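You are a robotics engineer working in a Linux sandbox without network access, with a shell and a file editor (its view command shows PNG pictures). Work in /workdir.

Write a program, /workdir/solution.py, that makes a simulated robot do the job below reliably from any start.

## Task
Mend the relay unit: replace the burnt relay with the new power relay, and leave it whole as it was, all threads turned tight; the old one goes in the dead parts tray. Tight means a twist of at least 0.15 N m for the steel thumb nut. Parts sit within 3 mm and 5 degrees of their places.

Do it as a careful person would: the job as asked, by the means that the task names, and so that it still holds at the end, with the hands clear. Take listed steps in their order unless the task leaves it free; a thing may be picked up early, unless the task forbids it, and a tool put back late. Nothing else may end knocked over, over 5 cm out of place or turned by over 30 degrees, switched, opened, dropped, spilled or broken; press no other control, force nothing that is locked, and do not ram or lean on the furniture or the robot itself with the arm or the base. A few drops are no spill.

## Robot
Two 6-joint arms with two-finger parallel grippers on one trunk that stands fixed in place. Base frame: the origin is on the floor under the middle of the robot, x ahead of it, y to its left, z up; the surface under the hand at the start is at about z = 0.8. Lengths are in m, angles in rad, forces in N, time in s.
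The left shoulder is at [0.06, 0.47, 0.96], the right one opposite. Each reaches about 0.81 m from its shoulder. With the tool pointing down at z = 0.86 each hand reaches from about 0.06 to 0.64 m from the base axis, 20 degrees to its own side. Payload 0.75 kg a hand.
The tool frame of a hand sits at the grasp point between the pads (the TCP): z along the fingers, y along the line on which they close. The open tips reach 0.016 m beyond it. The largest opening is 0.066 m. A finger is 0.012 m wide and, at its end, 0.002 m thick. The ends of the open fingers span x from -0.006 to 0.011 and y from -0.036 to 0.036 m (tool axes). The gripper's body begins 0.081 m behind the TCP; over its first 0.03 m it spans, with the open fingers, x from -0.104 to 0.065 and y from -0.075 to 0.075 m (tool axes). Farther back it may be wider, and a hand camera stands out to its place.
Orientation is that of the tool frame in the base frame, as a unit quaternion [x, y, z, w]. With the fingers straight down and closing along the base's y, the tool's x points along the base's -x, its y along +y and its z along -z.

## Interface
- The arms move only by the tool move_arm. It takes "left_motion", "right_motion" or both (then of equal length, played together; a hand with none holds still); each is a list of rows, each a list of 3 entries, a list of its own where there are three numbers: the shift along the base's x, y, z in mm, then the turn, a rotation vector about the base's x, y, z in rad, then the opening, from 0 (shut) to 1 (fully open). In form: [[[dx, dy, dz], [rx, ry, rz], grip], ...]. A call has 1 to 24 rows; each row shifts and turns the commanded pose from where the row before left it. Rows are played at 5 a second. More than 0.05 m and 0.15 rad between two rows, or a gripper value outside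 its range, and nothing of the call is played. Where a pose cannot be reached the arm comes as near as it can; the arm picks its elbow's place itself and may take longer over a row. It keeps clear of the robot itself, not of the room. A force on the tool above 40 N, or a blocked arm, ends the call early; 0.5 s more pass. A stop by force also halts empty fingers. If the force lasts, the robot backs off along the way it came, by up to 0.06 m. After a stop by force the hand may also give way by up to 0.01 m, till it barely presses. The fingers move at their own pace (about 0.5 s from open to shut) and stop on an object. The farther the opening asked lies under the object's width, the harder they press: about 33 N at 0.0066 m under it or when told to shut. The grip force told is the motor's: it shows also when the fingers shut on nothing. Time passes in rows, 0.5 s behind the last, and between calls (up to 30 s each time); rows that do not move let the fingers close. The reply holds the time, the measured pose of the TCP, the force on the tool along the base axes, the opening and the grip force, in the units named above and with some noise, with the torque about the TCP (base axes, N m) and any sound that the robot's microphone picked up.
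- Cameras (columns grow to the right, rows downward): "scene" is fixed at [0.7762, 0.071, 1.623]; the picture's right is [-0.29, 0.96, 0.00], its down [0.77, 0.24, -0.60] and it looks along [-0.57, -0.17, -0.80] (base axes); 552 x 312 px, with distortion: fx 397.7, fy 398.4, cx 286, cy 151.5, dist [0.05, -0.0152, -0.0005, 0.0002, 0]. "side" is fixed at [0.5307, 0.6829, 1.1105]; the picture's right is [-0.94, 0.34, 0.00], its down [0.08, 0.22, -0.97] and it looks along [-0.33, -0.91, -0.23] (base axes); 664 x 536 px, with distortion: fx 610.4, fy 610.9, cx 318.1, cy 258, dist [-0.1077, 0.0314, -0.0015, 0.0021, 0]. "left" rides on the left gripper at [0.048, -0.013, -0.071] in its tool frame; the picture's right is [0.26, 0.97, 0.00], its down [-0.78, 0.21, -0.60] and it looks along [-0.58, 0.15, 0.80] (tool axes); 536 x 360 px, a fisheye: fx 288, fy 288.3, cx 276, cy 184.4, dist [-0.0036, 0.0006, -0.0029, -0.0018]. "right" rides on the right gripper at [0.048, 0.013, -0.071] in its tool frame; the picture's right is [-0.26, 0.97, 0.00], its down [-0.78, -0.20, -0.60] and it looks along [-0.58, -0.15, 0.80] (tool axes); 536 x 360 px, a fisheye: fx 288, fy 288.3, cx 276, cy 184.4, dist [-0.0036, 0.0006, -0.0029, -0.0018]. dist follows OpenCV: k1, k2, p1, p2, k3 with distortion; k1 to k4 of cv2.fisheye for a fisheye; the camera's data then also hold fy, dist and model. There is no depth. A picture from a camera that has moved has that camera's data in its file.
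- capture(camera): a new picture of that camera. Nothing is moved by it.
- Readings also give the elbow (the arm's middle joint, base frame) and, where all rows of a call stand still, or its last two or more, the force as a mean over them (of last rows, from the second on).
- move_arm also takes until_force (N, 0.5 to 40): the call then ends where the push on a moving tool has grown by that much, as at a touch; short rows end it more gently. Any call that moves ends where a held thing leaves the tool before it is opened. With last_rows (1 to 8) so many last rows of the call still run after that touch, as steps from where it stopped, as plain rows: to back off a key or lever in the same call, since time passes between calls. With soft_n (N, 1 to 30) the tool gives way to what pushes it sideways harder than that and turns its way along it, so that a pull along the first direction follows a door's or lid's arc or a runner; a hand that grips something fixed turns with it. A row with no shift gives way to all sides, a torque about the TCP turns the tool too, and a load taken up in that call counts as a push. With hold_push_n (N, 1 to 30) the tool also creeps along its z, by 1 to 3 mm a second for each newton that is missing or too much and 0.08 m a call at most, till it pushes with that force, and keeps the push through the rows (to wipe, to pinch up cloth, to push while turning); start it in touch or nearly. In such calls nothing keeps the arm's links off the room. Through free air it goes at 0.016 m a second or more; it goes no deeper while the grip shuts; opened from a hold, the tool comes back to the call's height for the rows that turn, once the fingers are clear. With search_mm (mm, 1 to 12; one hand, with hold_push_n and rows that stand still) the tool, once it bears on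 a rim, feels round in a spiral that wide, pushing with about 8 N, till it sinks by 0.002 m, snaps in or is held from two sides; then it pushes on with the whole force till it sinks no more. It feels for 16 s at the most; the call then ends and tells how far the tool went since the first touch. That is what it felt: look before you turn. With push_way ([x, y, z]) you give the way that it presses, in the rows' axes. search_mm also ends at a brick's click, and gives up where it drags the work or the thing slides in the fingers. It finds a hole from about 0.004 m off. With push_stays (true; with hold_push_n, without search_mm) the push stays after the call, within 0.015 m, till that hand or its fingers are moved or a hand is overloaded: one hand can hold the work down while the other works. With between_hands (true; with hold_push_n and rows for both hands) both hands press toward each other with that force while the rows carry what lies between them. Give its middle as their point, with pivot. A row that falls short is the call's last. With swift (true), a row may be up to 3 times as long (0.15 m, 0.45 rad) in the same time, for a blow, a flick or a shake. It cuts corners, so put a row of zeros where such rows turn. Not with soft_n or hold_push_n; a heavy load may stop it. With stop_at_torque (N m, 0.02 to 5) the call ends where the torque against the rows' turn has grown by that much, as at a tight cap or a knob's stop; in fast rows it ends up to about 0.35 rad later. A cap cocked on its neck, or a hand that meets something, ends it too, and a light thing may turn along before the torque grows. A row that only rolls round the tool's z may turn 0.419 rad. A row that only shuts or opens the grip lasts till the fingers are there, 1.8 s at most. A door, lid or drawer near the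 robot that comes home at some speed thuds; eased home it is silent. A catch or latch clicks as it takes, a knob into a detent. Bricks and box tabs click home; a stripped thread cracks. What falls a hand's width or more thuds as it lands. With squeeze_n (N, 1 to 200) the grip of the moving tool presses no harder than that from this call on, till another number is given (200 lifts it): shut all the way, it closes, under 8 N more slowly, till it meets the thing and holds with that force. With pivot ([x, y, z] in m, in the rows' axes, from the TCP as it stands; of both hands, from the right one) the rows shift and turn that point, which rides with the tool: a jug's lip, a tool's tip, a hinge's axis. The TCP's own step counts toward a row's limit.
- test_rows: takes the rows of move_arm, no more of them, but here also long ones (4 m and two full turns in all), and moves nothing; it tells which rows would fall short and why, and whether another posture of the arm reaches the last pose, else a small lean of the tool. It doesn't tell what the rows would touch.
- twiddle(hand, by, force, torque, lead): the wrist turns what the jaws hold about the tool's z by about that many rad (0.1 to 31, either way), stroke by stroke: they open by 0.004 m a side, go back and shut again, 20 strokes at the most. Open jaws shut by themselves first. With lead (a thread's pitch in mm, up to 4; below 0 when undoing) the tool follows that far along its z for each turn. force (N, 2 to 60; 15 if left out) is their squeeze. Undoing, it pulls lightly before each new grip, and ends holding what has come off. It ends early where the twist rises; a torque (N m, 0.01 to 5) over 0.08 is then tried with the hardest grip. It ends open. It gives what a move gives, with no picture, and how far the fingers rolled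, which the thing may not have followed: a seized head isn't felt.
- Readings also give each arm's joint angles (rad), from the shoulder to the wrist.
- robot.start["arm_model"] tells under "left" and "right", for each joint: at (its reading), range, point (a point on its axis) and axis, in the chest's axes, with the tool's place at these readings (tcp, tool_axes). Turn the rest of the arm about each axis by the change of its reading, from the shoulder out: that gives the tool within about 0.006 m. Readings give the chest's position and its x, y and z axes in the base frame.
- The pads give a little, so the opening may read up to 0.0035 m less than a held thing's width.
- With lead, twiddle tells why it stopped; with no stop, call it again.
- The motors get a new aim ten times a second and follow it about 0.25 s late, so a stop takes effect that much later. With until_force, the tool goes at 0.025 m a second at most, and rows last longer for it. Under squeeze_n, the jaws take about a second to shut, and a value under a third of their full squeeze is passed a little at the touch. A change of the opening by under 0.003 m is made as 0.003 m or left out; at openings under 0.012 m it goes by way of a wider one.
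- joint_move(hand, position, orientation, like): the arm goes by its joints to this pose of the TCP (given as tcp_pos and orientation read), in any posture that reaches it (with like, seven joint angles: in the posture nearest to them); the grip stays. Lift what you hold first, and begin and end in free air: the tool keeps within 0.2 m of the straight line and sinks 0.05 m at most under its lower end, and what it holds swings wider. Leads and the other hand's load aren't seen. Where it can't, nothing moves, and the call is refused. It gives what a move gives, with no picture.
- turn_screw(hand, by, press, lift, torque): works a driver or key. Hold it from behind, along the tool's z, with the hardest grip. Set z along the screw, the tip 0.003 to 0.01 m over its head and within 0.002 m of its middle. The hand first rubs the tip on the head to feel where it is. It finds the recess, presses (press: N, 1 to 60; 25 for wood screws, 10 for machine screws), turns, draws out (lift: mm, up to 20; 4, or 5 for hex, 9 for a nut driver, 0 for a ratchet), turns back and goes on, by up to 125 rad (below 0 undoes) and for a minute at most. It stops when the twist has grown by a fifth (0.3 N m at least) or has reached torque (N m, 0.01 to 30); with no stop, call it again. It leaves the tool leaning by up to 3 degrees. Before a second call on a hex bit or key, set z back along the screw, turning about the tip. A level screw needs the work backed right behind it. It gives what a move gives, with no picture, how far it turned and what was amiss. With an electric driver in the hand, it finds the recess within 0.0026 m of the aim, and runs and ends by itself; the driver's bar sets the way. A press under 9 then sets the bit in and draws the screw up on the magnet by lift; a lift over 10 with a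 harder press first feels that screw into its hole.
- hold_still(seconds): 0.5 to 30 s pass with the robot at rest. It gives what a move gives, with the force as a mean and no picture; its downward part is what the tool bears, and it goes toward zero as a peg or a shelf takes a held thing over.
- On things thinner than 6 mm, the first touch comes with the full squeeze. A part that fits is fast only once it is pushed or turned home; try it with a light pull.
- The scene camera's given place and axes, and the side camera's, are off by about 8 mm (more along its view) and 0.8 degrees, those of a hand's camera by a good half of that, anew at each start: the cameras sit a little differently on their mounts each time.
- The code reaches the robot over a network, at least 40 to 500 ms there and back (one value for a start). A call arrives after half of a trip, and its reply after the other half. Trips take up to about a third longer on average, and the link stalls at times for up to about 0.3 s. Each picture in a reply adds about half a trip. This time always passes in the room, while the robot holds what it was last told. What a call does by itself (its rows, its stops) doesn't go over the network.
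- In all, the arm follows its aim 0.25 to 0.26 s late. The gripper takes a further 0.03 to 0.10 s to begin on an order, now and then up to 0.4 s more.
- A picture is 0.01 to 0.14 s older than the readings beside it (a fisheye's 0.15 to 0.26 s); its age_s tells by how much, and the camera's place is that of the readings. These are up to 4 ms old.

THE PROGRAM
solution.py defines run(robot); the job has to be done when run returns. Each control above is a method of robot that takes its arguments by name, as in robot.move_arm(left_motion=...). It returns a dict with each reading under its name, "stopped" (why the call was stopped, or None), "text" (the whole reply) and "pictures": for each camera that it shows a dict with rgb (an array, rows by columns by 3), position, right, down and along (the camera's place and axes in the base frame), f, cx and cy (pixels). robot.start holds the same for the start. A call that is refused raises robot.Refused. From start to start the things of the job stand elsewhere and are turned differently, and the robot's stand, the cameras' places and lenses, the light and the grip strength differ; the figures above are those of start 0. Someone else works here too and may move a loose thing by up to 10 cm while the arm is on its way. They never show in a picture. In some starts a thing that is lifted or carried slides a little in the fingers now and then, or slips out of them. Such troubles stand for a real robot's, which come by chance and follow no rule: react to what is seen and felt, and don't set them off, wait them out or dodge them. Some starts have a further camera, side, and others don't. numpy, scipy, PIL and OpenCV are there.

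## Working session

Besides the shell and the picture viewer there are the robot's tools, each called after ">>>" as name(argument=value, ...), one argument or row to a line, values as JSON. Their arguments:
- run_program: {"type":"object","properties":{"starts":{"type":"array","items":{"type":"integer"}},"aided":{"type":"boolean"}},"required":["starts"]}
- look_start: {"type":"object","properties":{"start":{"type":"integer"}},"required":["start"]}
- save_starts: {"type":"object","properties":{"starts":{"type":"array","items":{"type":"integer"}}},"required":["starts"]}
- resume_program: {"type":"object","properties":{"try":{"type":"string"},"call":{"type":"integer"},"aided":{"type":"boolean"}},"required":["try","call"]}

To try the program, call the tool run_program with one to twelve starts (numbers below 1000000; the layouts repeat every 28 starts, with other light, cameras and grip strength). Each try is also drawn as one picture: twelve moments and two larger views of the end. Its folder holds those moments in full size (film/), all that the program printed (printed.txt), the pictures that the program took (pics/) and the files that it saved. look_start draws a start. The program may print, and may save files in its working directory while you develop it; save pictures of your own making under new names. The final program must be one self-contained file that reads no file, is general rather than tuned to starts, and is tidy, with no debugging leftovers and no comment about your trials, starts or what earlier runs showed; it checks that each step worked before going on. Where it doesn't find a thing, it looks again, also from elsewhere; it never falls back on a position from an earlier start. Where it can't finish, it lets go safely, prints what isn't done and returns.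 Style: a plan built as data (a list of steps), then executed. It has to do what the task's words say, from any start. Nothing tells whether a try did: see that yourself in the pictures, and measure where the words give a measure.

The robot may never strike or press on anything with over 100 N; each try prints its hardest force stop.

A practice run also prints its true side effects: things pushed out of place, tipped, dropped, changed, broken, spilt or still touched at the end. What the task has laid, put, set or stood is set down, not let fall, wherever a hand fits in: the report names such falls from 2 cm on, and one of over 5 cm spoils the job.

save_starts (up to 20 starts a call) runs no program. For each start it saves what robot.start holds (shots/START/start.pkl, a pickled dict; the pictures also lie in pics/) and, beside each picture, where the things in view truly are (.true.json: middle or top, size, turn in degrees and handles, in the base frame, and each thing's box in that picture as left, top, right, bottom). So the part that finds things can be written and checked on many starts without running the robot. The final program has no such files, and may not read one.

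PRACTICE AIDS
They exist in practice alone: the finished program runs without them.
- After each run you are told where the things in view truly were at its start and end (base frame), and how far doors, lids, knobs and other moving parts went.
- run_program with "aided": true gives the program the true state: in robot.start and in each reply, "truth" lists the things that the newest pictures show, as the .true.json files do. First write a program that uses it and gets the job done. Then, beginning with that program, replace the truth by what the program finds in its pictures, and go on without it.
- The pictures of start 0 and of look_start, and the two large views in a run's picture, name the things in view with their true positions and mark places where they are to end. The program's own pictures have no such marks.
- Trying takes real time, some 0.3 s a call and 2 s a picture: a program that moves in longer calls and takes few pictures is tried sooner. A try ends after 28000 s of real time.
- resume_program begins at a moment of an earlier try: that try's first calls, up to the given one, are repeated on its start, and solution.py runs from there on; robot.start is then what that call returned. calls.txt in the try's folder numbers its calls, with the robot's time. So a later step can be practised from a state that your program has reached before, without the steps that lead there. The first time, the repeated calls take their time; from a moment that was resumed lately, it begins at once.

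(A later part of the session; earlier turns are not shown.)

>>> run_program(
  starts=[15,4,25,17,7,14,0,6,12,16,19,23],
  aided=true,
)

```text
start 15: the program ran to its end; ended at 780 s after 516 calls; force stops 0; side effects: ru burnt was dropped, not set down; picture: runs/050_start15/film.png
truly, at the start (base frame, m): relay unit middle [0.322, -0.112, 0.849], turned -100.0 degrees; unit cover middle [0.322, -0.112, 0.864], turned -100.0 degrees; power relay middle [0.36, -0.317, 0.833], turned -83.0 degrees; steel thumb nut middle [0.346, -0.046, 0.892], turned -100.0 degrees; steel thumb nut middle [0.321, -0.183, 0.892], turned -100.0 degrees; dead parts tray top [0.37, 0.101, 0.804], turned -103.0 degrees; dead parts tray middle [0.37, 0.101, 0.812], turned -103.0 degrees; relay holder middle [0.358, -0.318, 0.814], turned -83.0 degrees; jumper board middle [0.567, -0.033, 0.811], turned -73.0 degrees; edge connector adapter middle [0.55, -0.099, 0.804], turned -95.0 degrees; chip tester power switch middle [0.567, 0.294, 0.845], slid to 0.0 (shut 0.0, open 0.012); tin signal modulator middle [0.578, -0.243, 0.813], turned -98.0 degrees; 20-pin memory chip marked 006 middle [0.554, -0.15, 0.805], turned -102.0 degrees; printer port bracket middle [0.627, -0.022, 0.813], turned -82.0 degrees; clear relay middle [0.598, -0.108, 0.812], turned -83.0 degrees; 20-pin memory chip marked 005 middle [0.564, -0.151, 0.805], turned -112.0 degrees
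truly, at the end (base frame, m): relay unit middle [0.318, -0.114, 0.849], turned -99.0 degrees; unit cover middle [0.391, -0.798, 0.84], turned -91.0 degrees; power relay middle [0.298, -0.063, 0.855], turned -99.0 degrees; power relay middle [0.36, -0.317, 0.833], turned -83.0 degrees; power relay middle [0.283, -0.158, 0.855], turned -99.0 degrees; steel thumb nut middle [0.459, -0.267, 0.807], turned -93.0 degrees; steel thumb nut middle [0.449, -0.419, 0.807], turned -95.0 degrees; burnt relay middle [0.378, 0.091, 0.816], turned -141.0 degrees; dead parts tray top [0.37, 0.101, 0.804], turned -103.0 degrees; spare memory chip middle [0.524, 0.482, 0.806], turned -90.0 degrees; cell contact slider middle [0.55, -0.509, 0.839], slid to 0.0 (shut 0.0, open 0.007); relay holder middle [0.358, -0.318, 0.814], turned -83.0 degrees; chip tray middle [0.55, 0.51, 0.805], turned -90.0 degrees; cell tester load key middle [0.568, -0.559, 0.828], slid to -0.0 (shut 0.0, open 0.002); aa battery middle [0.56, -0.627, 0.807], turned 0.0 degrees; cell tester middle [0.58, -0.535, 0.821], turned -90.0 degrees
truly, parts that move: chip tester power switch slides from 0 (shut) to 12 (open) mm: 0 at the start, 0 to 0 on the way, 0 at the end; cell contact slider slides from 0 (shut) to 7 (open) mm: 0 at the start, 0 to 0 on the way, 0 at the end; chip tester test key slides from 0 (shut) to 2 (open) mm: -0 at the start, -0 to -0 on the way, -0 at the end; test socket lid turns from 0 (shut) to 105 (open) degrees: -0 at the start, -0 to -0 on the way, -0 at the end; cell tester load key slides from 0 (shut) to 2 (open) mm: -0 at the start, -0 to -0 on the way, -0 at the end; sprung cell contact slides from 0 (shut) to 4 (open) mm: -0 at the start, -0 to -0 on the way, -0 at the end
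Could not lay the burnt relay in the tray: the burnt relay slipped out of the left hand.
Could not lay the burnt relay in the tray: something is in the way of the left fingers.
Could not lay the burnt relay in the tray: something is in the way of the left fingers.
Could not lay the burnt relay in the tray: something is in the way of the left fingers.
Could not lay the burnt relay in the tray: something is in the way of the left fingers.
Not done: lay the burnt relay in the tray

start 4: the program ran to its end; ended at 1134 s after 853 calls; force stops 0; side effects: none; picture: runs/050_start4/film.png
truly, at the start (base frame, m): relay unit middle [0.49, -0.139, 0.849], turned -70.0 degrees; unit cover middle [0.49, -0.139, 0.864], turned -70.0 degrees; power relay middle [0.461, -0.309, 0.822], turned 107.0 degrees; steel thumb nut middle [0.478, -0.069, 0.892], turned -70.0 degrees; steel thumb nut middle [0.525, -0.201, 0.892], turned -70.0 degrees; dead parts tray top [0.524, 0.102, 0.804], turned -115.0 degrees; relay holder middle [0.476, -0.334, 0.814], turned -73.0 degrees; dead parts tray middle [0.524, 0.102, 0.812], turned -115.0 degrees; jumper board middle [0.667, -0.033, 0.811], turned -73.0 degrees; edge connector adapter middle [0.65, -0.099, 0.804], turned -95.0 degrees; 20-pin memory chip marked 006 middle [0.654, -0.15, 0.805], turned -102.0 degrees; tin signal modulator middle [0.678, -0.243, 0.813], turned -98.0 degrees; 20-pin memory chip marked 005 middle [0.664, -0.151, 0.805], turned -112.0 degrees; red wire middle [0.681, -0.267, 0.803]; orange wire middle [0.689, -0.266, 0.805]; 16-pin memory chip middle [0.678, -0.154, 0.805], turned -98.0 degrees
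truly, at the end (base frame, m): relay unit middle [0.468, -0.15, 0.849], turned -67.0 degrees; unit cover middle [0.425, -0.777, 0.84], turned -89.0 degrees; power relay middle [0.423, -0.117, 0.855], turned -67.0 degrees; power relay middle [0.442, -0.161, 0.855], turned -67.0 degrees; power relay middle [0.461, -0.205, 0.855], turned -67.0 degrees; steel thumb nut middle [0.563, -0.445, 0.807], turned -63.0 degrees; steel thumb nut middle [0.496, -0.559, 0.807], turned -64.0 degrees; burnt relay middle [0.529, 0.102, 0.818], turned -169.0 degrees; dead parts tray top [0.524, 0.106, 0.804], turned -117.0 degrees; relay holder middle [0.476, -0.334, 0.814], turned -73.0 degrees; 20-pin memory chip marked 006 middle [0.654, -0.15, 0.805], turned -102.0 degrees; edge connector adapter middle [0.65, -0.099, 0.804], turned -95.0 degrees; 20-pin memory chip marked 005 middle [0.664, -0.151, 0.805], turned -112.0 degrees; 16-pin memory chip middle [0.678, -0.154, 0.805], turned -98.0 degrees; tin signal modulator middle [0.678, -0.243, 0.813], turned -98.0 degrees; jumper board middle [0.667, -0.033, 0.811], turned -73.0 degrees
truly, parts that move: cell contact slider slides from 0 (shut) to 7 (open) mm: 0 at the start, 0 to 0 on the way, 0 at the end; cell tester load key slides from 0 (shut) to 2 (open) mm: -0 at the start, -0 to -0 on the way, -0 at the end; chip tester power switch slides from 0 (shut) to 12 (open) mm: 0 at the start, 0 to 0 on the way, 0 at the end; chip tester test key slides from 0 (shut) to 2 (open) mm: -0 at the start, -0 to -0 on the way, -0 at the end; test socket lid turns from 0 (shut) to 105 (open) degrees: -0 at the start, -0 to -0 on the way, -0 at the end
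Could not lay the burnt relay in the tray: the burnt relay slipped out of the right hand.
Could not lay the burnt relay in the tray: the burnt relay slipped out of the right hand.
Done #853 t1134

start 25: the program ran to its end; ended at 1098 s after 831 calls; force stops 0; side effects: none; picture: runs/050_start25/film.png
truly, at the start (base frame, m): relay unit middle [0.463, -0.056, 0.849], turned -61.0 degrees; unit cover middle [0.463, -0.056, 0.864], turned -61.0 degrees; power relay middle [0.526, -0.293, 0.822], turned 52.0 degrees; steel thumb nut middle [0.439, 0.011, 0.892], turned -61.0 degrees; steel thumb nut middle [0.507, -0.112, 0.892], turned -61.0 degrees; dead parts tray top [0.54, 0.215, 0.804], turned -97.0 degrees; dead parts tray middle [0.54, 0.215, 0.812], turned -97.0 degrees; relay holder middle [0.538, -0.253, 0.814], turned -63.0 degrees; jumper board middle [0.667, 0.067, 0.811], turned -73.0 degrees; edge connector adapter middle [0.65, 0.001, 0.804], turned -95.0 degrees; 20-pin memory chip marked 006 middle [0.654, -0.05, 0.805], turned -102.0 degrees; 20-pin memory chip marked 005 middle [0.664, -0.051, 0.805], turned -112.0 degrees
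truly, at the end (base frame, m): relay unit middle [0.451, -0.066, 0.849], turned -62.0 degrees; unit cover middle [0.427, -0.756, 0.84], turned -93.0 degrees; power relay middle [0.404, -0.037, 0.855], turned -62.0 degrees; power relay middle [0.426, -0.08, 0.855], turned -62.0 degrees; power relay middle [0.449, -0.122, 0.855], turned -62.0 degrees; steel thumb nut middle [0.378, 0.152, 0.807], turned 58.0 degrees; steel thumb nut middle [0.558, -0.399, 0.807], turned -39.0 degrees; burnt relay middle [0.537, 0.218, 0.816], turned -117.0 degrees; dead parts tray top [0.54, 0.215, 0.804], turned -97.0 degrees; relay holder middle [0.538, -0.253, 0.814], turned -63.0 degrees; 20-pin memory chip marked 006 middle [0.654, -0.05, 0.805], turned -102.0 degrees; 20-pin memory chip marked 005 middle [0.664, -0.051, 0.805], turned -112.0 degrees; edge connector adapter middle [0.65, 0.001, 0.804], turned -95.0 degrees; 16-pin memory chip middle [0.678, -0.054, 0.805], turned -98.0 degrees; tin signal modulator middle [0.678, -0.143, 0.813], turned -98.0 degrees; red wire middle [0.681, -0.167, 0.803]
truly, parts that move: cell contact slider slides from 0 (shut) to 7 (open) mm: 0 at the start, 0 to 0 on the way, 0 at the end; cell tester load key slides from 0 (shut) to 2 (open) mm: -0 at the start, -0 to -0 on the way, -0 at the end; chip tester test key slides from 0 (shut) to 2 (open) mm: -0 at the start, -0 to -0 on the way, -0 at the end; chip tester power switch slides from 0 (shut) to 12 (open) mm: 0 at the start, 0 to 0 on the way, 0 at the end; test socket lid turns from 0 (shut) to 105 (open) degrees: -0 at the start, -0 to -0 on the way, -0 at the end; sprung cell contact slides from 0 (shut) to 4 (open) mm: -0 at the start, -0 to -0 on the way, -0 at the end
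Done #831 t1098

start 17: the program ran to its end; ended at 1206 s after 862 calls; force stops 0; side effects: none; picture: runs/050_start17/film.png
truly, at the start (base frame, m): relay unit middle [0.428, -0.031, 0.849], turned -57.0 degrees; unit cover middle [0.428, -0.031, 0.864], turned -57.0 degrees; power relay middle [0.491, -0.249, 0.82], turned -45.0 degrees; steel thumb nut middle [0.4, 0.034, 0.892], turned -57.0 degrees; steel thumb nut middle [0.476, -0.083, 0.892], turned -57.0 degrees; dead parts tray top [0.411, 0.266, 0.804], turned -79.0 degrees; dead parts tray middle [0.411, 0.266, 0.812], turned -79.0 degrees; relay holder middle [0.496, -0.202, 0.814], turned -87.0 degrees; jumper board middle [0.617, 0.117, 0.811], turned -73.0 degrees; edge connector adapter middle [0.6, 0.051, 0.804], turned -95.0 degrees; 20-pin memory chip marked 006 middle [0.604, 0.0, 0.805], turned -102.0 degrees; 20-pin memory chip marked 005 middle [0.614, -0.001, 0.805], turned -112.0 degrees; tin signal modulator middle [0.628, -0.093, 0.813], turned -98.0 degrees; clear relay middle [0.648, 0.042, 0.812], turned -83.0 degrees
truly, at the end (base frame, m): relay unit middle [0.417, -0.042, 0.849], turned -56.0 degrees; unit cover middle [0.392, -0.791, 0.84], turned -91.0 degrees; power relay middle [0.367, -0.017, 0.855], turned -56.0 degrees; power relay middle [0.393, -0.057, 0.855], turned -56.0 degrees; power relay middle [0.42, -0.097, 0.855], turned -56.0 degrees; steel thumb nut middle [0.506, 0.415, 0.807], turned 30.0 degrees; steel thumb nut middle [0.503, -0.361, 0.807], turned -35.0 degrees; burnt relay middle [0.407, 0.267, 0.816], turned -121.0 degrees; dead parts tray top [0.411, 0.266, 0.804], turned -79.0 degrees; relay holder middle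 [0.496, -0.202, 0.814], turned -87.0 degrees; 20-pin memory chip marked 006 middle [0.604, 0.0, 0.805], turned -102.0 degrees; 20-pin memory chip marked 005 middle [0.614, -0.001, 0.805], turned -112.0 degrees; tin signal modulator middle [0.628, -0.093, 0.813], turned -98.0 degrees; edge connector adapter middle [0.6, 0.051, 0.804], turned -95.0 degrees; 16-pin memory chip middle [0.628, -0.004, 0.805], turned -98.0 degrees; red wire middle [0.631, -0.117, 0.803]
truly, parts that move: cell tester load key slides from 0 (shut) to 2 (open) mm: -0 at the start, -0 to -0 on the way, -0 at the end; cell contact slider slides from 0 (shut) to 7 (open) mm: 0 at the start, 0 to 0 on the way, 0 at the end; sprung cell contact slides from 0 (shut) to 4 (open) mm: -0 at the start, -0 to -0 on the way, -0 at the end; chip tester power switch slides from 0 (shut) to 12 (open) mm: 0 at the start, 0 to 0 on the way, 0 at the end; test socket lid turns from 0 (shut) to 105 (open) degrees: -0 at the start, -0 to -0 on the way, -0 at the end; chip tester test key slides from 0 (shut) to 2 (open) mm: -0 at the start, -0 to -0 on the way, -0 at the end
Done #862 t1206

start 7: the program ran to its end; ended at 1535 s after 951 calls; force stops 0; side effects: none; picture: runs/050_start7/film.png
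truly, at the start (base frame, m): relay unit middle [0.349, -0.061, 0.849], turned -48.0 degrees; unit cover middle [0.349, -0.061, 0.864], turned -48.0 degrees; power relay middle [0.38, -0.2, 0.822], turned -100.0 degrees; steel thumb nut middle [0.311, -0.001, 0.892], turned -48.0 degrees; steel thumb nut middle [0.405, -0.106, 0.892], turned -48.0 degrees; dead parts tray top [0.414, 0.18, 0.804], turned -94.0 degrees; dead parts tray middle [0.414, 0.18, 0.812], turned -94.0 degrees; relay holder middle [0.411, -0.247, 0.814], turned -108.0 degrees; cell contact slider middle [0.55, -0.409, 0.839], slid to 0.0 (shut 0.0, open 0.007); jumper board middle [0.567, 0.067, 0.811], turned -73.0 degrees; edge connector adapter middle [0.55, 0.002, 0.804], turned -95.0 degrees; tin signal modulator middle [0.578, -0.143, 0.813], turned -98.0 degrees; red wire middle [0.581, -0.167, 0.803]; blue wire middle [0.59, -0.181, 0.804]; orange wire middle [0.589, -0.166, 0.805]; black wire middle [0.602, -0.184, 0.808]
truly, at the end (base frame, m): relay unit middle [0.341, -0.072, 0.849], turned -47.0 degrees; unit cover middle [0.398, -0.791, 0.84], turned -90.0 degrees; power relay middle [0.288, -0.056, 0.855], turned -47.0 degrees; power relay middle [0.321, -0.091, 0.855], turned -47.0 degrees; power relay middle [0.354, -0.126, 0.855], turned -47.0 degrees; steel thumb nut middle [0.308, -0.324, 0.807], turned -44.0 degrees; steel thumb nut middle [0.475, -0.359, 0.807], turned -39.0 degrees; burnt relay middle [0.413, 0.18, 0.816], turned -128.0 degrees; dead parts tray top [0.414, 0.18, 0.804], turned -94.0 degrees; relay holder middle [0.411, -0.247, 0.814], turned -108.0 degrees; 20-pin memory chip marked 006 middle [0.554, -0.049, 0.805], turned -102.0 degrees;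 20-pin memory chip marked 005 middle [0.564, -0.05, 0.805], turned -112.0 degrees; edge connector adapter middle [0.55, 0.002, 0.804], turned -95.0 degrees; 16-pin memory chip middle [0.578, -0.054, 0.805], turned -98.0 degrees; tin signal modulator middle [0.578, -0.143, 0.813], turned -98.0 degrees; red wire middle [0.581, -0.167, 0.803]
truly, parts that move: cell contact slider slides from 0 (shut) to 7 (open) mm: 0 at the start, 0 to 0 on the way, 0 at the end; chip tester test key slides from 0 (shut) to 2 (open) mm: -0 at the start, -0 to -0 on the way, -0 at the end; chip tester power switch slides from 0 (shut) to 12 (open) mm: 0 at the start, 0 to 0 on the way, 0 at the end; test socket lid turns from 0 (shut) to 105 (open) degrees: -0 at the start, -0 to -0 on the way, -0 at the end; cell tester load key slides from 0 (shut) to 2 (open) mm: -0 at the start, -0 to -0 on the way, -0 at the end
Could not stand the new relay up: the right fingers missed the new relay.
Could not lay the burnt relay in the tray: the burnt relay slipped out of the left hand.
Done #951 t1534

start 14: the program ran to its end; ended at 982 s after 723 calls; force stops 0; side effects: none; picture: runs/050_start14/film.png
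truly, at the start (base frame, m): relay unit middle [0.394, -0.08, 0.849], turned -69.0 degrees; unit cover middle [0.394, -0.08, 0.864], turned -69.0 degrees; power relay middle [0.371, -0.285, 0.833], turned -95.0 degrees; steel thumb nut middle [0.38, -0.01, 0.892], turned -69.0 degrees; steel thumb nut middle [0.43, -0.141, 0.892], turned -69.0 degrees; dead parts tray top [0.376, 0.145, 0.804], turned -127.0 degrees; relay holder middle [0.369, -0.285, 0.814], turned -95.0 degrees; dead parts tray middle [0.376, 0.145, 0.812], turned -127.0 degrees; jumper board middle [0.567, 0.067, 0.811], turned -73.0 degrees; edge connector adapter middle [0.55, 0.002, 0.804], turned -95.0 degrees; tin signal modulator middle [0.578, -0.143, 0.813], turned -98.0 degrees; 20-pin memory chip marked 006 middle [0.554, -0.049, 0.805], turned -102.0 degrees; red wire middle [0.581, -0.167, 0.803]; blue wire middle [0.59, -0.181, 0.804]; orange wire middle [0.589, -0.166, 0.805]; 20-pin memory chip marked 005 middle [0.564, -0.05, 0.805], turned -112.0 degrees
truly, at the end (base frame, m): relay unit middle [0.383, -0.089, 0.849], turned -67.0 degrees; unit cover middle [0.401, -0.792, 0.84], turned -91.0 degrees; power relay middle [0.338, -0.056, 0.855], turned -67.0 degrees; power relay middle [0.357, -0.099, 0.855], turned -67.0 degrees; power relay middle [0.375, -0.144, 0.855], turned -67.0 degrees; steel thumb nut middle [0.487, -0.348, 0.807], turned -73.0 degrees; steel thumb nut middle [0.379, -0.429, 0.807], turned -67.0 degrees; burnt relay middle [0.379, 0.126, 0.816], turned -156.0 degrees; dead parts tray top [0.376, 0.145, 0.804], turned -127.0 degrees; relay holder middle [0.368, -0.285, 0.814], turned -95.0 degrees; 20-pin memory chip marked 006 middle [0.554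, -0.049, 0.805], turned -102.0 degrees; 20-pin memory chip marked 005 middle [0.564, -0.05, 0.805], turned -112.0 degrees; edge connector adapter middle [0.55, 0.002, 0.804], turned -95.0 degrees; tin signal modulator middle [0.578, -0.143, 0.813], turned -98.0 degrees; 16-pin memory chip middle [0.578, -0.054, 0.805], turned -98.0 degrees; red wire middle [0.581, -0.167, 0.803]
truly, parts that move: cell contact slider slides from 0 (shut) to 7 (open) mm: 0 at the start, 0 to 0 on the way, 0 at the end; chip tester test key slides from 0 (shut) to 2 (open) mm: -0 at the start, -0 to -0 on the way, -0 at the end; cell tester load key slides from 0 (shut) to 2 (open) mm: -0 at the start, -0 to -0 on the way, -0 at the end; chip tester power switch slides from 0 (shut) to 12 (open) mm: 0 at the start, 0 to 0 on the way, 0 at the end; test socket lid turns from 0 (shut) to 105 (open) degrees: -0 at the start, -0 to -0 on the way, -0 at the end; sprung cell contact slides from 0 (shut) to 4 (open) mm: -0 at the start, -0 to -0 on the way, -0 at the end
Could not lay the burnt relay in the tray: the burnt relay slipped out of the left hand.
Done #723 t982

start 0: the program ran to its end; ended at 1420 s after 911 calls; force stops 0; side effects: none; picture: runs/050_start0/film.png
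truly, at the start (base frame, m): relay unit middle [0.378, -0.079, 0.849], turned -116.0 degrees; unit cover middle [0.378, -0.079, 0.864], turned -116.0 degrees; power relay middle [0.435, -0.355, 0.817], turned 99.0 degrees; steel thumb nut middle [0.42, -0.021, 0.892], turned -116.0 degrees; steel thumb nut middle [0.358, -0.147, 0.892], turned -116.0 degrees; dead parts tray top [0.424, 0.144, 0.804], turned -100.0 degrees; dead parts tray middle [0.424, 0.144, 0.812], turned -100.0 degrees; relay holder middle [0.46, -0.3, 0.814], turned -90.0 degrees; 20-pin memory chip marked 006 middle [0.604, -0.1, 0.805], turned -102.0 degrees; 20-pin memory chip marked 005 middle [0.614, -0.101, 0.805], turned -112.0 degrees; edge connector adapter middle [0.6, -0.049, 0.804], turned -95.0 degrees; tin signal modulator middle [0.628, -0.193, 0.813], turned -98.0 degrees; 16-pin memory chip middle [0.628, -0.104, 0.805], turned -98.0 degrees; red wire middle [0.631, -0.217, 0.803]; orange wire middle [0.639, -0.216, 0.805]; blue wire middle [0.64, -0.231, 0.804]
truly, at the end (base frame, m): relay unit middle [0.362, -0.089, 0.849], turned -109.0 degrees; unit cover middle [0.401, -0.792, 0.84], turned -91.0 degrees; power relay middle [0.351, -0.034, 0.855], turned -109.0 degrees; power relay middle [0.336, -0.079, 0.855], turned -109.0 degrees; power relay middle [0.32, -0.125, 0.855], turned -109.0 degrees; steel thumb nut middle [0.328, -0.295, 0.807], turned -102.0 degrees; steel thumb nut middle [0.492, -0.459, 0.807], turned -122.0 degrees; burnt relay middle [0.425, 0.148, 0.816], turned 141.0 degrees; dead parts tray top [0.424, 0.144, 0.804], turned -100.0 degrees; dead parts tray middle [0.424, 0.144, 0.812], turned -100.0 degrees; relay holder middle [0.46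, -0.299, 0.814], turned -90.0 degrees; 20-pin memory chip marked 006 middle [0.604, -0.1, 0.805], turned -102.0 degrees; edge connector adapter middle [0.6, -0.049, 0.804], turned -95.0 degrees; 20-pin memory chip marked 005 middle [0.614, -0.101, 0.805], turned -112.0 degrees; 16-pin memory chip middle [0.628, -0.104, 0.805], turned -98.0 degrees; jumper board middle [0.617, 0.017, 0.811], turned -73.0 degrees
truly, parts that move: cell contact slider slides from 0 (shut) to 7 (open) mm: 0 at the start, 0 to 0 on the way, 0 at the end; cell tester load key slides from 0 (shut) to 2 (open) mm: -0 at the start, -0 to -0 on the way, -0 at the end; chip tester power switch slides from 0 (shut) to 12 (open) mm: 0 at the start, 0 to 0 on the way, 0 at the end; test socket lid turns from 0 (shut) to 105 (open) degrees: -0 at the start, -0 to -0 on the way, -0 at the end; chip tester test key slides from 0 (shut) to 2 (open) mm: -0 at the start, -0 to -0 on the way, -0 at the end
Could not lay the burnt relay in the tray: the burnt relay slipped out of the left hand.
Done #911 t1419

start 6: the program ran to its end; ended at 1179 s after 766 calls; force stops 0; side effects: none; picture: runs/050_start6/film.png
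truly, at the start (base frame, m): relay unit middle [0.456, -0.169, 0.849], turned -75.0 degrees; unit cover middle [0.456, -0.169, 0.864], turned -75.0 degrees; power relay middle [0.555, -0.331, 0.822], turned -124.0 degrees; steel thumb nut middle [0.45, -0.098, 0.892], turned -75.0 degrees; steel thumb nut middle [0.485, -0.234, 0.892], turned -75.0 degrees; dead parts tray top [0.521, 0.106, 0.804], turned -120.0 degrees; dead parts tray middle [0.521, 0.106, 0.812], turned -120.0 degrees; relay holder middle [0.542, -0.363, 0.814], turned -92.0 degrees
truly, at the end (base frame, m): relay unit middle [0.446, -0.176, 0.849], turned -74.0 degrees; unit cover middle [0.421, -0.783, 0.84], turned -89.0 degrees; power relay middle [0.406, -0.137, 0.855], turned -74.0 degrees; power relay middle [0.419, -0.183, 0.855], turned -74.0 degrees; power relay middle [0.432, -0.229, 0.855], turned -74.0 degrees; steel thumb nut middle [0.552, -0.505, 0.807], turned -81.0 degrees; steel thumb nut middle [0.37, -0.367, 0.807], turned -36.0 degrees; burnt relay middle [0.518, 0.109, 0.816], turned -129.0 degrees; dead parts tray top [0.521, 0.106, 0.804], turned -120.0 degrees; relay holder middle [0.542, -0.363, 0.814], turned -92.0 degrees; 20-pin memory chip marked 006 middle [0.654, -0.149, 0.805], turned -102.0 degrees; 20-pin memory chip marked 005 middle [0.664, -0.15, 0.805], turned -112.0 degrees; edge connector adapter middle [0.65, -0.098, 0.804], turned -95.0 degrees; 16-pin memory chip middle [0.678, -0.154, 0.805], turned -98.0 degrees; tin signal modulator middle [0.678, -0.243, 0.813], turned -98.0 degrees; red wire middle [0.681, -0.267, 0.803]
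truly, parts that move: cell contact slider slides from 0 (shut) to 7 (open) mm: 0 at the start, 0 to 0 on the way, 0 at the end; sprung cell contact slides from 0 (shut) to 4 (open) mm: -0 at the start, -0 to -0 on the way, -0 at the end; cell tester load key slides from 0 (shut) to 2 (open) mm: -0 at the start, -0 to -0 on the way, -0 at the end; chip tester power switch slides from 0 (shut) to 12 (open) mm: 0 at the start, 0 to 0 on the way, 0 at the end; chip tester test key slides from 0 (shut) to 2 (open) mm: -0 at the start, -0 to -0 on the way, -0 at the end
Done #766 t1178

start 12: the program ran to its end; ended at 1152 s after 883 calls; force stops 0; side effects: none; picture: runs/050_start12/film.png
truly, at the start (base frame, m): relay unit middle [0.369, -0.062, 0.849], turned -105.0 degrees; unit cover middle [0.369, -0.062, 0.864], turned -105.0 degrees; power relay middle [0.44, -0.277, 0.817], turned 72.0 degrees; steel thumb nut middle [0.399, 0.002, 0.892], turned -105.0 degrees; steel thumb nut middle [0.363, -0.133, 0.892], turned -105.0 degrees; dead parts tray top [0.482, 0.159, 0.804], turned -99.0 degrees; dead parts tray middle [0.482, 0.159, 0.812], turned -99.0 degrees; jumper board middle [0.617, 0.017, 0.811], turned -73.0 degrees; edge connector adapter middle [0.6, -0.049, 0.804], turned -95.0 degrees; relay holder middle [0.495, -0.295, 0.814], turned -98.0 degrees; chip tester power switch middle [0.617, 0.344, 0.845], slid to 0.0 (shut 0.0, open 0.012); 20-pin memory chip marked 006 middle [0.604, -0.1, 0.805], turned -102.0 degrees; printer port bracket middle [0.677, 0.028, 0.813], turned -82.0 degrees; clear relay middle [0.648, -0.058, 0.812], turned -83.0 degrees; 20-pin memory chip marked 005 middle [0.614, -0.101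, 0.805], turned -112.0 degrees; 16-pin memory chip middle [0.628, -0.104, 0.805], turned -98.0 degrees
truly, at the end (base frame, m): relay unit middle [0.361, -0.068, 0.849], turned -100.0 degrees; unit cover middle [0.394, -0.799, 0.84], turned -90.0 degrees; power relay middle [0.342, -0.016, 0.855], turned -100.0 degrees; power relay middle [0.333, -0.063, 0.855], turned -100.0 degrees; power relay middle [0.325, -0.11, 0.855], turned -100.0 degrees; steel thumb nut middle [0.349, 0.284, 0.807], turned -45.0 degrees; steel thumb nut middle [0.361, -0.281, 0.807], turned -78.0 degrees; burnt relay middle [0.505, 0.143, 0.826], turned -36.0 degrees; dead parts tray top [0.482, 0.159, 0.804], turned -99.0 degrees; dead parts tray middle [0.482, 0.159, 0.812], turned -99.0 degrees; edge connector adapter middle [0.6, -0.049, 0.804], turned -95.0 degrees; 20-pin memory chip marked 006 middle [0.604, -0.1, 0.805], turned -102.0 degrees; relay holder middle [0.495, -0.295, 0.814], turned -98.0 degrees; 20-pin memory chip marked 005 middle [0.614, -0.101, 0.805], turned -112.0 degrees; jumper board middle [0.617, 0.017, 0.811], turned -73.0 degrees; 16-pin memory chip middle [0.628, -0.104, 0.805], turned -98.0 degrees
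truly, parts that move: chip tester power switch slides from 0 (shut) to 12 (open) mm: 0 at the start, 0 to 0 on the way, 0 at the end; cell contact slider slides from 0 (shut) to 7 (open) mm: 0 at the start, 0 to 0 on the way, 0 at the end; cell tester load key slides from 0 (shut) to 2 (open) mm: -0 at the start, -0 to -0 on the way, -0 at the end; test socket lid turns from 0 (shut) to 105 (open) degrees: -0 at the start, -0 to -0 on the way, -0 at the end; chip tester test key slides from 0 (shut) to 2 (open) mm: -0 at the start, -0 to -0 on the way, -0 at the end
Could not take off the cover: the cover slipped out of the right hand.
Could not lay the burnt relay in the tray: the burnt relay slipped out of the left hand.
Done #883 t1151

start 16: the program ran to its end; ended at 1096 s after 738 calls; force stops 0; side effects: none; picture: runs/050_start16/film.png
truly, at the start (base frame, m): relay unit middle [0.323, -0.084, 0.849], turned -117.0 degrees; unit cover middle [0.323, -0.084, 0.864], turned -117.0 degrees; power relay middle [0.39, -0.262, 0.833], turned -99.0 degrees; steel thumb nut middle [0.366, -0.028, 0.892], turned -117.0 degrees; steel thumb nut middle [0.302, -0.152, 0.892], turned -117.0 degrees; dead parts tray top [0.4, 0.149, 0.804], turned -166.0 degrees; dead parts tray middle [0.4, 0.149, 0.812], turned -166.0 degrees; relay holder middle [0.388, -0.262, 0.814], turned -99.0 degrees; edge connector adapter middle [0.55, 0.001, 0.804], turned -95.0 degrees; jumper board middle [0.567, 0.067, 0.811], turned -73.0 degrees; 20-pin memory chip marked 006 middle [0.554, -0.05, 0.805], turned -102.0 degrees; 20-pin memory chip marked 005 middle [0.564, -0.051, 0.805], turned -112.0 degrees; 16-pin memory chip middle [0.578,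 -0.054, 0.805], turned -98.0 degrees; clear relay middle [0.598, -0.008, 0.812], turned -83.0 degrees; slot cover middle [0.597, -0.078, 0.805], turned -59.0 degrees; tin signal modulator middle [0.578, -0.143, 0.813], turned -98.0 degrees
truly, at the end (base frame, m): relay unit middle [0.317, -0.088, 0.849], turned -114.0 degrees; unit cover middle [0.388, -0.797, 0.84], turned -91.0 degrees; power relay middle [0.311, -0.033, 0.855], turned -114.0 degrees; power relay middle [0.292, -0.077, 0.855], turned -114.0 degrees; power relay middle [0.272, -0.121, 0.855], turned -114.0 degrees; steel thumb nut middle [0.455, -0.387, 0.807], turned -123.0 degrees; steel thumb nut middle [0.303, -0.377, 0.807], turned -114.0 degrees; burnt relay middle [0.393, 0.156, 0.816], turned -134.0 degrees; dead parts tray top [0.4, 0.149, 0.804], turned -166.0 degrees; relay holder middle [0.387, -0.262, 0.814], turned -99.0 degrees; dead parts tray middle [0.4, 0.149, 0.812], turned -166.0 degrees; 20-pin memory chip marked 006 middle [0.554, -0.05, 0.805], turned -102.0 degrees; edge connector adapter middle [0.55, 0.001, 0.804], turned -95.0 degrees; 20-pin memory chip marked 005 middle [0.564, -0.051, 0.805], turned -112.0 degrees; 16-pin memory chip middle [0.578, -0.054, 0.805], turned -98.0 degrees; tin signal modulator middle [0.578, -0.143, 0.813], turned -98.0 degrees
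truly, parts that move: cell contact slider slides from 0 (shut) to 7 (open) mm: 0 at the start, 0 to 0 on the way, 0 at the end; cell tester load key slides from 0 (shut) to 2 (open) mm: -0 at the start, -0 to -0 on the way, -0 at the end; chip tester power switch slides from 0 (shut) to 12 (open) mm: 0 at the start, 0 to 0 on the way, 0 at the end; chip tester test key slides from 0 (shut) to 2 (open) mm: -0 at the start, -0 to -0 on the way, -0 at the end; test socket lid turns from 0 (shut) to 105 (open) degrees: -0 at the start, -0 to -0 on the way, -0 at the end
Could not lay the burnt relay in the tray: the burnt relay slipped out of the left hand.
Could not lay the burnt relay in the tray: something is in the way of the left fingers.
Done #738 t1096

start 19: the program ran to its end; ended at 1331 s after 852 calls; force stops 0; side effects: none; picture: runs/050_start19/film.png
truly, at the start (base frame, m): relay unit middle [0.456, -0.109, 0.849], turned -123.0 degrees; unit cover middle [0.456, -0.109, 0.864], turned -123.0 degrees; power relay middle [0.478, -0.334, 0.82], turned -108.0 degrees; steel thumb nut middle [0.504, -0.057, 0.892], turned -123.0 degrees; steel thumb nut middle [0.427, -0.174, 0.892], turned -123.0 degrees; dead parts tray top [0.499, 0.154, 0.804], turned -96.0 degrees; dead parts tray middle [0.499, 0.154, 0.812], turned -96.0 degrees; relay holder middle [0.53, -0.337, 0.814], turned -115.0 degrees; tin signal modulator middle [0.678, -0.193, 0.813], turned -98.0 degrees; 20-pin memory chip marked 006 middle [0.654, -0.1, 0.805], turned -102.0 degrees; red wire middle [0.681, -0.217, 0.803]; 20-pin memory chip marked 005 middle [0.664, -0.101, 0.805], turned -112.0 degrees; jumper board middle [0.667, 0.017, 0.811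], turned -73.0 degrees; orange wire middle [0.689, -0.216, 0.805]; blue wire middle [0.69, -0.231, 0.804]; edge connector adapter middle [0.65, -0.049, 0.804], turned -95.0 degrees
truly, at the end (base frame, m): relay unit middle [0.447, -0.112, 0.849], turned -119.0 degrees; unit cover middle [0.418, -0.776, 0.84], turned -88.0 degrees; power relay middle [0.446, -0.057, 0.855], turned -119.0 degrees; power relay middle [0.423, -0.099, 0.855], turned -119.0 degrees; power relay middle [0.399, -0.141, 0.855], turned -119.0 degrees; steel thumb nut middle [0.387, -0.326, 0.807], turned -39.0 degrees; steel thumb nut middle [0.552, -0.478, 0.807], turned -118.0 degrees; burnt relay middle [0.5, 0.154, 0.818], turned 111.0 degrees; dead parts tray top [0.499, 0.154, 0.804], turned -96.0 degrees; 20-pin memory chip marked 006 middle [0.654, -0.1, 0.805], turned -102.0 degrees; edge connector adapter middle [0.65, -0.049, 0.804], turned -95.0 degrees; 20-pin memory chip marked 005 middle [0.664, -0.101, 0.805], turned -112.0 degrees; 16-pin memory chip middle [0.678, -0.104, 0.805], turned -98.0 degrees; relay holder middle [0.53, -0.337, 0.814], turned -115.0 degrees; dead parts tray middle [0.499, 0.154, 0.812], turned -96.0 degrees; jumper board middle [0.667, 0.017, 0.811], turned -73.0 degrees
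truly, parts that move: cell contact slider slides from 0 (shut) to 7 (open) mm: 0 at the start, 0 to 0 on the way, 0 at the end; cell tester load key slides from 0 (shut) to 2 (open) mm: -0 at the start, -0 to -0 on the way, -0 at the end; chip tester test key slides from 0 (shut) to 2 (open) mm: -0 at the start, -0 to -0 on the way, -0 at the end; chip tester power switch slides from 0 (shut) to 12 (open) mm: 0 at the start, 0 to 0 on the way, 0 at the end; test socket lid turns from 0 (shut) to 105 (open) degrees: -0 at the start, -0 to -0 on the way, -0 at the end; sprung cell contact slides from 0 (shut) to 4 (open) mm: -0 at the start, -0 to -0 on the way, -0 at the end
Could not lay the burnt relay in the tray: the burnt relay slipped out of the left hand.
Done #852 t1331

start 23: the program ran to its end; ended at 1424 s after 1027 calls; force stops 0; side effects: none; picture: runs/050_start23/film.png
truly, at the start (base frame, m): relay unit middle [0.319, -0.086, 0.849], turned -80.0 degrees; unit cover middle [0.319, -0.086, 0.864], turned -80.0 degrees; power relay middle [0.383, -0.287, 0.816], turned 83.0 degrees; steel thumb nut middle [0.319, -0.015, 0.892], turned -80.0 degrees; steel thumb nut middle [0.343, -0.152, 0.892], turned -80.0 degrees; dead parts tray top [0.355, 0.205, 0.804], turned -82.0 degrees; relay holder middle [0.441, -0.26, 0.814], turned -90.0 degrees; dead parts tray middle [0.355, 0.205, 0.812], turned -82.0 degrees; edge connector adapter middle [0.55, 0.002, 0.804], turned -95.0 degrees; jumper board middle [0.567, 0.067, 0.811], turned -73.0 degrees; tin signal modulator middle [0.578, -0.143, 0.813], turned -98.0 degrees; 20-pin memory chip marked 006 middle [0.554, -0.049, 0.805], turned -102.0 degrees; red wire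 middle [0.581, -0.167, 0.803]; 20-pin memory chip marked 005 middle [0.564, -0.05, 0.805], turned -112.0 degrees; orange wire middle [0.589, -0.166, 0.805]; blue wire middle [0.59, -0.181, 0.804]
truly, at the end (base frame, m): relay unit middle [0.307, -0.099, 0.849], turned -73.0 degrees; unit cover middle [0.377, -0.798, 0.84], turned -92.0 degrees; power relay middle [0.266, -0.062, 0.855], turned -73.0 degrees; power relay middle [0.28, -0.107, 0.856], turned -73.0 degrees; power relay middle [0.294, -0.153, 0.855], turned -73.0 degrees; steel thumb nut middle [0.322, -0.332, 0.807], turned -71.0 degrees; steel thumb nut middle [0.47, -0.383, 0.807], turned -76.0 degrees; burnt relay middle [0.344, 0.213, 0.818], turned -44.0 degrees; dead parts tray top [0.355, 0.205, 0.804], turned -82.0 degrees; relay holder middle [0.441, -0.26, 0.814], turned -90.0 degrees; 20-pin memory chip marked 006 middle [0.554, -0.049, 0.805], turned -102.0 degrees; 20-pin memory chip marked 005 middle [0.564, -0.05, 0.805], turned -112.0 degrees; spare memory chip middle [0.524, 0.582, 0.806], turned -90.0 degrees; edge connector adapter middle [0.55, 0.002, 0.804], turned -95.0 degrees; tin signal modulator middle [0.578, -0.143, 0.813], turned -98.0 degrees; 16-pin memory chip middle [0.578, -0.054, 0.805], turned -98.0 degrees
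truly, parts that move: cell contact slider slides from 0 (shut) to 7 (open) mm: 0 at the start, 0 to 0 on the way, 0 at the end; cell tester load key slides from 0 (shut) to 2 (open) mm: -0 at the start, -0 to -0 on the way, -0 at the end; sprung cell contact slides from 0 (shut) to 4 (open) mm: -0 at the start, -0 to -0 on the way, -0 at the end; chip tester test key slides from 0 (shut) to 2 (open) mm: -0 at the start, -0 to -0 on the way, -0 at the end; chip tester power switch slides from 0 (shut) to 12 (open) mm: 0 at the start, 0 to 0 on the way, 0 at the end; test socket lid turns from 0 (shut) to 105 (open) degrees: -0 at the start, -0 to -0 on the way, -0 at the end
Could not lay the burnt relay in the tray: the burnt relay slipped out of the left hand.
Could not lay the burnt relay in the tray: something is in the way of the left fingers.
Could not lay the burnt relay in the tray: something is in the way of the left fingers.
Done #1027 t1424
```

```bash
cd /workdir; for d in runs/050_start*; do echo -n "$(basename $d): "; grep -E "^RESULT|^RETRY|opened" $d/log.txt | sed -E 's/RESULT (.) \[(.*) (.*) (.*)\] (\S+) T.* t([0-9]+)\]/\1:\5,z\4,t\6 |/; s/ *opened \[(\S+ \S+ \S+) .*/(\1)/' | tr '\n' ' '; echo; done; for s in 15 16 23 12; do echo == $s; sed -n '/STEP 9/,/STEP 10/p' runs/050_start$s/log.txt | grep -v "   see\|match\|go off" | cut -c1-200; done
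```

```text
050_start0: (-1.2 -0.2 -8.1) E:1.0,z0.3,t2 | (1.1 0.1 -1.3) E:0.9,z5.4,t1 | RETRY (0.0 0.2 -0.0) E:0.7,z1.1,t1 | (0.3 -1.1 -8.8) F:3.2,z3.4,t5 | RETRY (-0.2 0.0 -0.4) F:1.5,z0.5,t2 | 
050_start12: (-2.5 -4.0 -7.5) E:0.6,z0.6,t1 | (0.4 0.1 -3.7) F:0.9,z0.5,t2 | (-0.2 0.1 -0.9) E:0.4,z0.8,t1 | 
050_start14: (-0.2 0.2 -0.0) E:1.2,z1.2,t2 | (-0.2 0.2 0.1) E:0.3,z0.8,t0 | (-0.2 0.3 -0.0) F:0.9,z0.8,t2 | 
050_start15: 
050_start16: (-1.9 0.6 -3.9) F:0.4,z0.2,t0 | (2.0 -1.7 -5.7) E:0.4,z0.4,t0 | (-0.3 -2.2 -6.2) E:0.5,z0.3,t1 | 
050_start17: (-0.2 -0.2 -0.0) E:0.4,z0.4,t1 | (-11.2 4.1 -10.9) E:3.5,z0.9,t5 | RETRY (-0.1 0.0 -0.1) E:0.2,z-0.2,t1 | (-15.0 8.4 -9.9) F:4.7,z1.2,t7 | RETRY (0.0 0.0 0.0) F:0.0,z0.2,t0 | 
050_start19: (-1.9 -1.9 -6.0) F:0.1,z0.2,t0 | (-0.0 -0.5 -3.1) E:0.5,z1.4,t1 | (-2.0 -5.4 -10.4) E:0.6,z0.2,t1 | 
050_start23: (-3.4 -0.6 -8.5) E:1.0,z0.1,t2 | (1.1 -5.5 -3.6) F:0.3,z-0.4,t0 | (-0.2 -1.0 -1.6) E:2.4,z4.7,t3 | RETRY (0.1 -1.0 -0.8) E:1.3,z0.8,t2 | 
050_start25: (-7.3 -1.4 -9.2) F:3.6,z0.7,t5 | RETRY (-0.8 -0.6 -0.0) F:0.3,z-0.4,t0 | (-2.2 1.4 -0.2) E:0.2,z0.0,t1 | (2.5 -3.3 -5.3) E:0.5,z0.0,t1 | 
050_start4: (-2.2 -1.3 -4.2) E:0.5,z0.4,t1 | (-0.5 -0.3 -1.6) E:1.3,z0.8,t2 | (-2.1 -0.8 -3.4) F:0.1,z0.3,t0 | 
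050_start6: (0.1 0.1 0.1) F:0.4,z0.4,t1 | (0.0 0.0 0.1) E:0.1,z0.5,t0 | (0.1 0.1 -0.0) E:0.0,z0.3,t0 | 
050_start7: (-0.2 0.3 -0.2) E:1.3,z0.3,t2 | (-0.7 0.2 0.2) F:0.2,z-0.3,t0 | (-0.3 0.1 -0.0) E:0.2,z0.2,t0 | 
== 15
STEP 9 lay the burnt relay in the tray #382 t556
  grasp left burnt relay w 0.0269 f 33.0 hold [29.7 -0.0 4.8] moved [-1.0 -0.7 0.8] #389 t572
  release right burnt relay [353.5 19.7 973.2] z [-145.7 -811.4 566.0] #391 t575
   look p052 burnt relay dhold [0.0 0.0 0.0 0.0 0.0 0.0] hold [29.7 -0.0 4.8] fit 0.87/359 T[273 59 1014 y-141.0 t107]
   !! #398 t589 ['heard: thud']
INJECTED DROP burnt relay [348.1 128.2 897.2] #398 t589
PRINT #401 t593 Could not lay the burnt relay in the tray: the burnt relay slipped out of the left hand. w 0.0269
  relay p057 burnt relay False [366.2 93.7 813.9] axis [ 0.95  0.32 -0.02] head -71 merit 0.80 T[371 97 816 y-149.0 t90] #417 t616
  best grip z [ 0.05 -0.14 -0.99] y [-0.32  0.93 -0.15] crowd 0 roll -1.1
   creep l [1.4 -5.8 -40.6] False went [2.1 -5.1 -28.7] F [ 2.4 -0.1  9.9] #428 t635
PRINT #430 t638 Could not lay the burnt relay in the tray: something is in the way of the left fingers. w 0.0269
  relay p062 burnt relay False [366.5 93.2 814.1] axis [ 0.95  0.29 -0.08] head -71 merit 0.81 T[372 96 816 y-152.0 t90] #446 t662
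  best grip z [ 0.05 -0.14 -0.99] y [-0.32  0.94 -0.14] crowd 0 roll -1.1
   creep l [2.5 -5.2 -39.7] False went [4.5 -5.9 -25.2] F [ 1.   0.3 16. ] #456 t680
PRINT #458 t683 Could not lay the burnt relay in the tray: something is in the way of the left fingers. w 0.0269
  relay p067 burnt relay False [369.2 89.9 813.4] axis [ 0.95  0.3  -0.04] head -71 merit 0.82 T[374 93 816 y-150.0 t90] #474 t708
  best grip z [ 0.08 -0.22 -0.97] y [-0.32  0.92 -0.23] crowd 0 roll -1.1
   creep l [3.2 -8.4 -38.9] False went [5.3 -8.8 -25.6] F [ 1.  -1.  14.2] #484 t726
PRINT #486 t729 Could not lay the burnt relay in the tray: something is in the way of the left fingers. w 0.0269
  relay p072 burnt relay False [373.4 87.3 813.9] axis [0.92 0.38 0.09] head -70 merit 0.79 T[377 91 816 y-145.0 t90] #502 t753
  best grip z [ 0.07 -0.19 -0.98] y [-0.33  0.92 -0.2 ] crowd 0 roll -1.1
   creep l [2.4 -7.6 -38.3] False went [3.3 -6.5 -24.2] F [-3.4  5.  14.2] #512 t771
PRINT #514 t774 Could not lay the burnt relay in the tray: something is in the way of the left fingers. w 0.0269
PRINT #516 t780 Not done: lay the burnt relay in the tray w 0.0269
== 16
STEP 9 lay the burnt relay in the tray #381 t595
  grasp left burnt relay w 0.0268 f 33.5 hold [29.6 -1.0 6.1] moved [0.4 0.3 1.2] #390 t614
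  release right burnt relay [368.3 22.4 978.8] z [-133.1 -799.6 585.6] #392 t617
   look p052 burnt relay dhold [0.0 0.0 0.0 0.0 0.0 0.0] hold [29.6 -1.0 6.1] fit 0.88/362 T[312 93 1020 y-134.0 t106]
   !! #399 t631 ['heard: thud']
INJECTED DROP burnt relay [382.3 171.7 896.1] #399 t631
PRINT #402 t636 Could not lay the burnt relay in the tray: the burnt relay slipped out of the left hand. w 0.0268
  relay p057 burnt relay False [398.1 146.8 812.1] axis [0.8  0.56 0.22] head 115 merit 0.84 T[395 154 816 y-134.0 t90] #418 t660
  best grip z [ 0.32 -0.22 -0.92] y [-0.4   0.85 -0.34] crowd 1 roll -1.4
   creep l [12.9 -8.4 -37.5] False went [13.4 -10.0 -26.4] F [-1.4 -0.6 12.7] #430 t681
PRINT #432 t684 Could not lay the burnt relay in the tray: something is in the way of the left fingers. w 0.0268
  relay p062 burnt relay False [411.2 145.9 814.1] axis [-0.71  0.71  0.04] head 65 merit 0.88 T[396 153 816 y-137.0 t90] #448 t710
  best grip z [ 0.07  0.07 -0.99] y [0.71 0.7  0.1 ] crowd 0 roll -0.1
   creep l [3.0 2.4 -39.0] True went [4.1 2.0 -38.3] F [ 1.2 -0.5  2.3] #460 t730
  grasp left burnt relay w 0.0276 f 32.8 hold [-23.9 0.2 14.1] moved [-0.1 -0.2 -0.5] #461 t731
   creep l [0.0 0.0 30.0] True went [1.0 -0.3 29.4] F [ 1.4 -0.7 -4.2] #465 t736
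   look p063 burnt relay dhold [0.0 0.0 0.0 0.0 0.0 0.0] hold [-23.9 0.0 14.1] fit 0.85/221 T[309 95 1018 y-133.0 t89]
   look p064 burnt relay dhold [0.0 0.0 0.0 0.0 0.0 0.0] hold [-23.9 0.0 14.1] fit 0.85/253 T[392 157 841 y-133.0 t88]
   creep l [-0.0 -0.0 -13.0] True went [-0.6 0.2 -12.9] F [ 0.2 -1.1  2.4] #476 t751
   creep l [-0.0 -0.0 -20.0] False went [0.7 -0.8 -11.9] F [-0.5 -0.8  5.9] #483 t759
  release left burnt relay [422.9 133.4 815.6] z [-728.4 685.0 -12.5] #485 t762
STEP 10 plug test #489 t766
== 23
STEP 9 lay the burnt relay in the tray #477 t667
  grasp left burnt relay w 0.027 f 32.9 hold [30.1 -0.7 5.9] moved [0.6 -0.0 0.9] #486 t684
  release right burnt relay [333.0 20.7 977.9] z [-135.8 -807.5 574.0] #488 t688
   !! #491 t695 ['heard: thud']
INJECTED DROP burnt relay [272.8 120.8 1005.8] #491 t695
PRINT #494 t699 Could not lay the burnt relay in the tray: the burnt relay slipped out of the left hand. w 0.027
  relay p071 burnt relay False [321.3 120.3 818.5] axis [ 0.12 -0.77 -0.63] head -47 merit 0.64 T[325 107 814 y138.0 t90] #518 t737
  best grip z [-0.42  0.24 -0.88] y [-0.87 -0.39  0.31] crowd 0 roll -2.7
   creep l [-16.7 9.6 -34.4] False went [-13.3 7.0 -23.2] F [ 8.8 -7.5 10.4] #527 t752
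PRINT #529 t755 Could not lay the burnt relay in the tray: something is in the way of the left fingers. w 0.027
  relay p079 burnt relay False [320.2 118.1 817.1] axis [-0.24 -0.88 -0.42] head -2 merit 0.67 T[323 108 814 y164.0 t90] #555 t799
  best grip z [-0.3   0.01 -0.95] y [ 0.95 -0.04 -0.3 ] crowd 0 roll 0.9
   creep l [-12.0 0.5 -38.1] False went [-9.5 -0.6 -28.0] F [ 5.3 -1.3 11.8] #564 t814
PRINT #566 t816 Could not lay the burnt relay in the tray: something is in the way of the left fingers. w 0.027
  relay p087 burnt relay False [323.6 109.0 813.3] axis [-0.92  0.18  0.34] head -37 merit 0.67 T[323 107 814 y164.0 t90] #591 t856
  best grip z [-0.34  0.24 -0.91] y [0.25 0.96 0.16] crowd 0 roll -0.6
   creep l [-14.3 9.6 -36.5] True went [-14.6 8.6 -36.0] F [ 7.3 -8.  -1.7] #601 t870
  grasp left burnt relay w 0.0229 f 32.9 hold [-24.6 1.5 12.1] moved [-0.5 -0.2 0.1] #602 t871
   creep l [0.0 0.0 30.0] True went [0.1 -0.4 29.4] F [ 1.5 -2.1 -5.5] #606 t876
   look p088 burnt relay dhold [0.0 0.0 0.0 0.0 0.0 0.0] hold [-24.6 -0.0 12.1] fit 0.80/325 T[269 151 1021 y131.0 t66]
   look p089 burnt relay dhold [0.0 0.0 0.0 0.0 0.0 0.0] hold [-24.6 -0.0 12.1] fit 0.90/271 T[349 209 840 y131.0 t70]
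   creep l [-0.0 -0.0 -13.7] True went [-0.6 0.5 -14.2] F [-1.5  0.6  1.8] #618 t891
   creep l [-0.0 -0.0 -20.0] False went [0.6 -0.7 -3.6] F [ 1.6 -1.7  8.7] #621 t894
   sprang [-1.4 0.8 -3.9 3.8 9.4 -0.2]
  release left burnt relay [363.7 192.4 823.4] z [-740.0 672.2 -23.1] #623 t896
STEP 10 plug test #627 t900
== 12
STEP 9 lay the burnt relay in the tray #534 t744
  grasp left burnt relay w 0.0271 f 32.9 hold [30.4 -2.5 6.7] moved [1.8 0.4 2.4] #542 t760
  release right burnt relay [425.4 21.4 981.8] z [-134.9 -817.1 560.5] #544 t763
INJECTED DROP burnt relay [381.0 98.5 1010.5] #547 t772
PRINT #550 t776 Could not lay the burnt relay in the tray: the burnt relay slipped out of the left hand. w 0.0271
  relay p074 burnt relay False [442.1 83.2 814.8] axis [-0.21 -0.72  0.66] head -101 merit 0.90 T[443 80 823 y-101.0 t117] #565 t797
  best grip z [-0.01 -0.2  -0.98] y [ 0.97 -0.24  0.04] crowd 0 roll 1.1
   creep l [0.1 -8.4 -38.6] True went [-0.3 -8.3 -38.8] F [ 1.9 -0.5  3.5] #578 t814
  grasp left burnt relay w 0.0229 f 32.5 hold [29.1 1.1 27.0] moved [-0.7 -0.4 -0.2] #579 t815
   creep l [0.0 0.0 30.0] True went [0.7 -0.5 31.8] F [ 9.7 -8.6 -2.4] #584 t821
   look p075 burnt relay dhold [0.0 0.0 0.0 0.0 0.0 0.0] hold [29.1 -0.0 27.0] fit 0.77/327 T[402 93 1025 y-35.0 t128]
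   look p076 burnt relay dhold [0.0 0.0 0.0 0.0 0.0 0.0] hold [29.1 -0.0 27.0] fit 0.99/281 T[486 157 843 y-36.0 t146]
   creep l [-0.0 -0.0 -5.4] True went [0.4 -0.4 -8.9] F [10.3 -7.2 -0.3] #597 t838
   creep l [-0.0 -0.0 -20.0] False went [-0.3 0.3 -3.6] F [13.6 -9.7  6.5] #600 t841
   sprang [-0.0 -0.1 -2.5 -0.6 -1.9 -0.3]
  release left burnt relay [460.1 175.0 819.9] z [782.5 -583.6 216.9] #602 t844
STEP 10 plug test #607 t849
```

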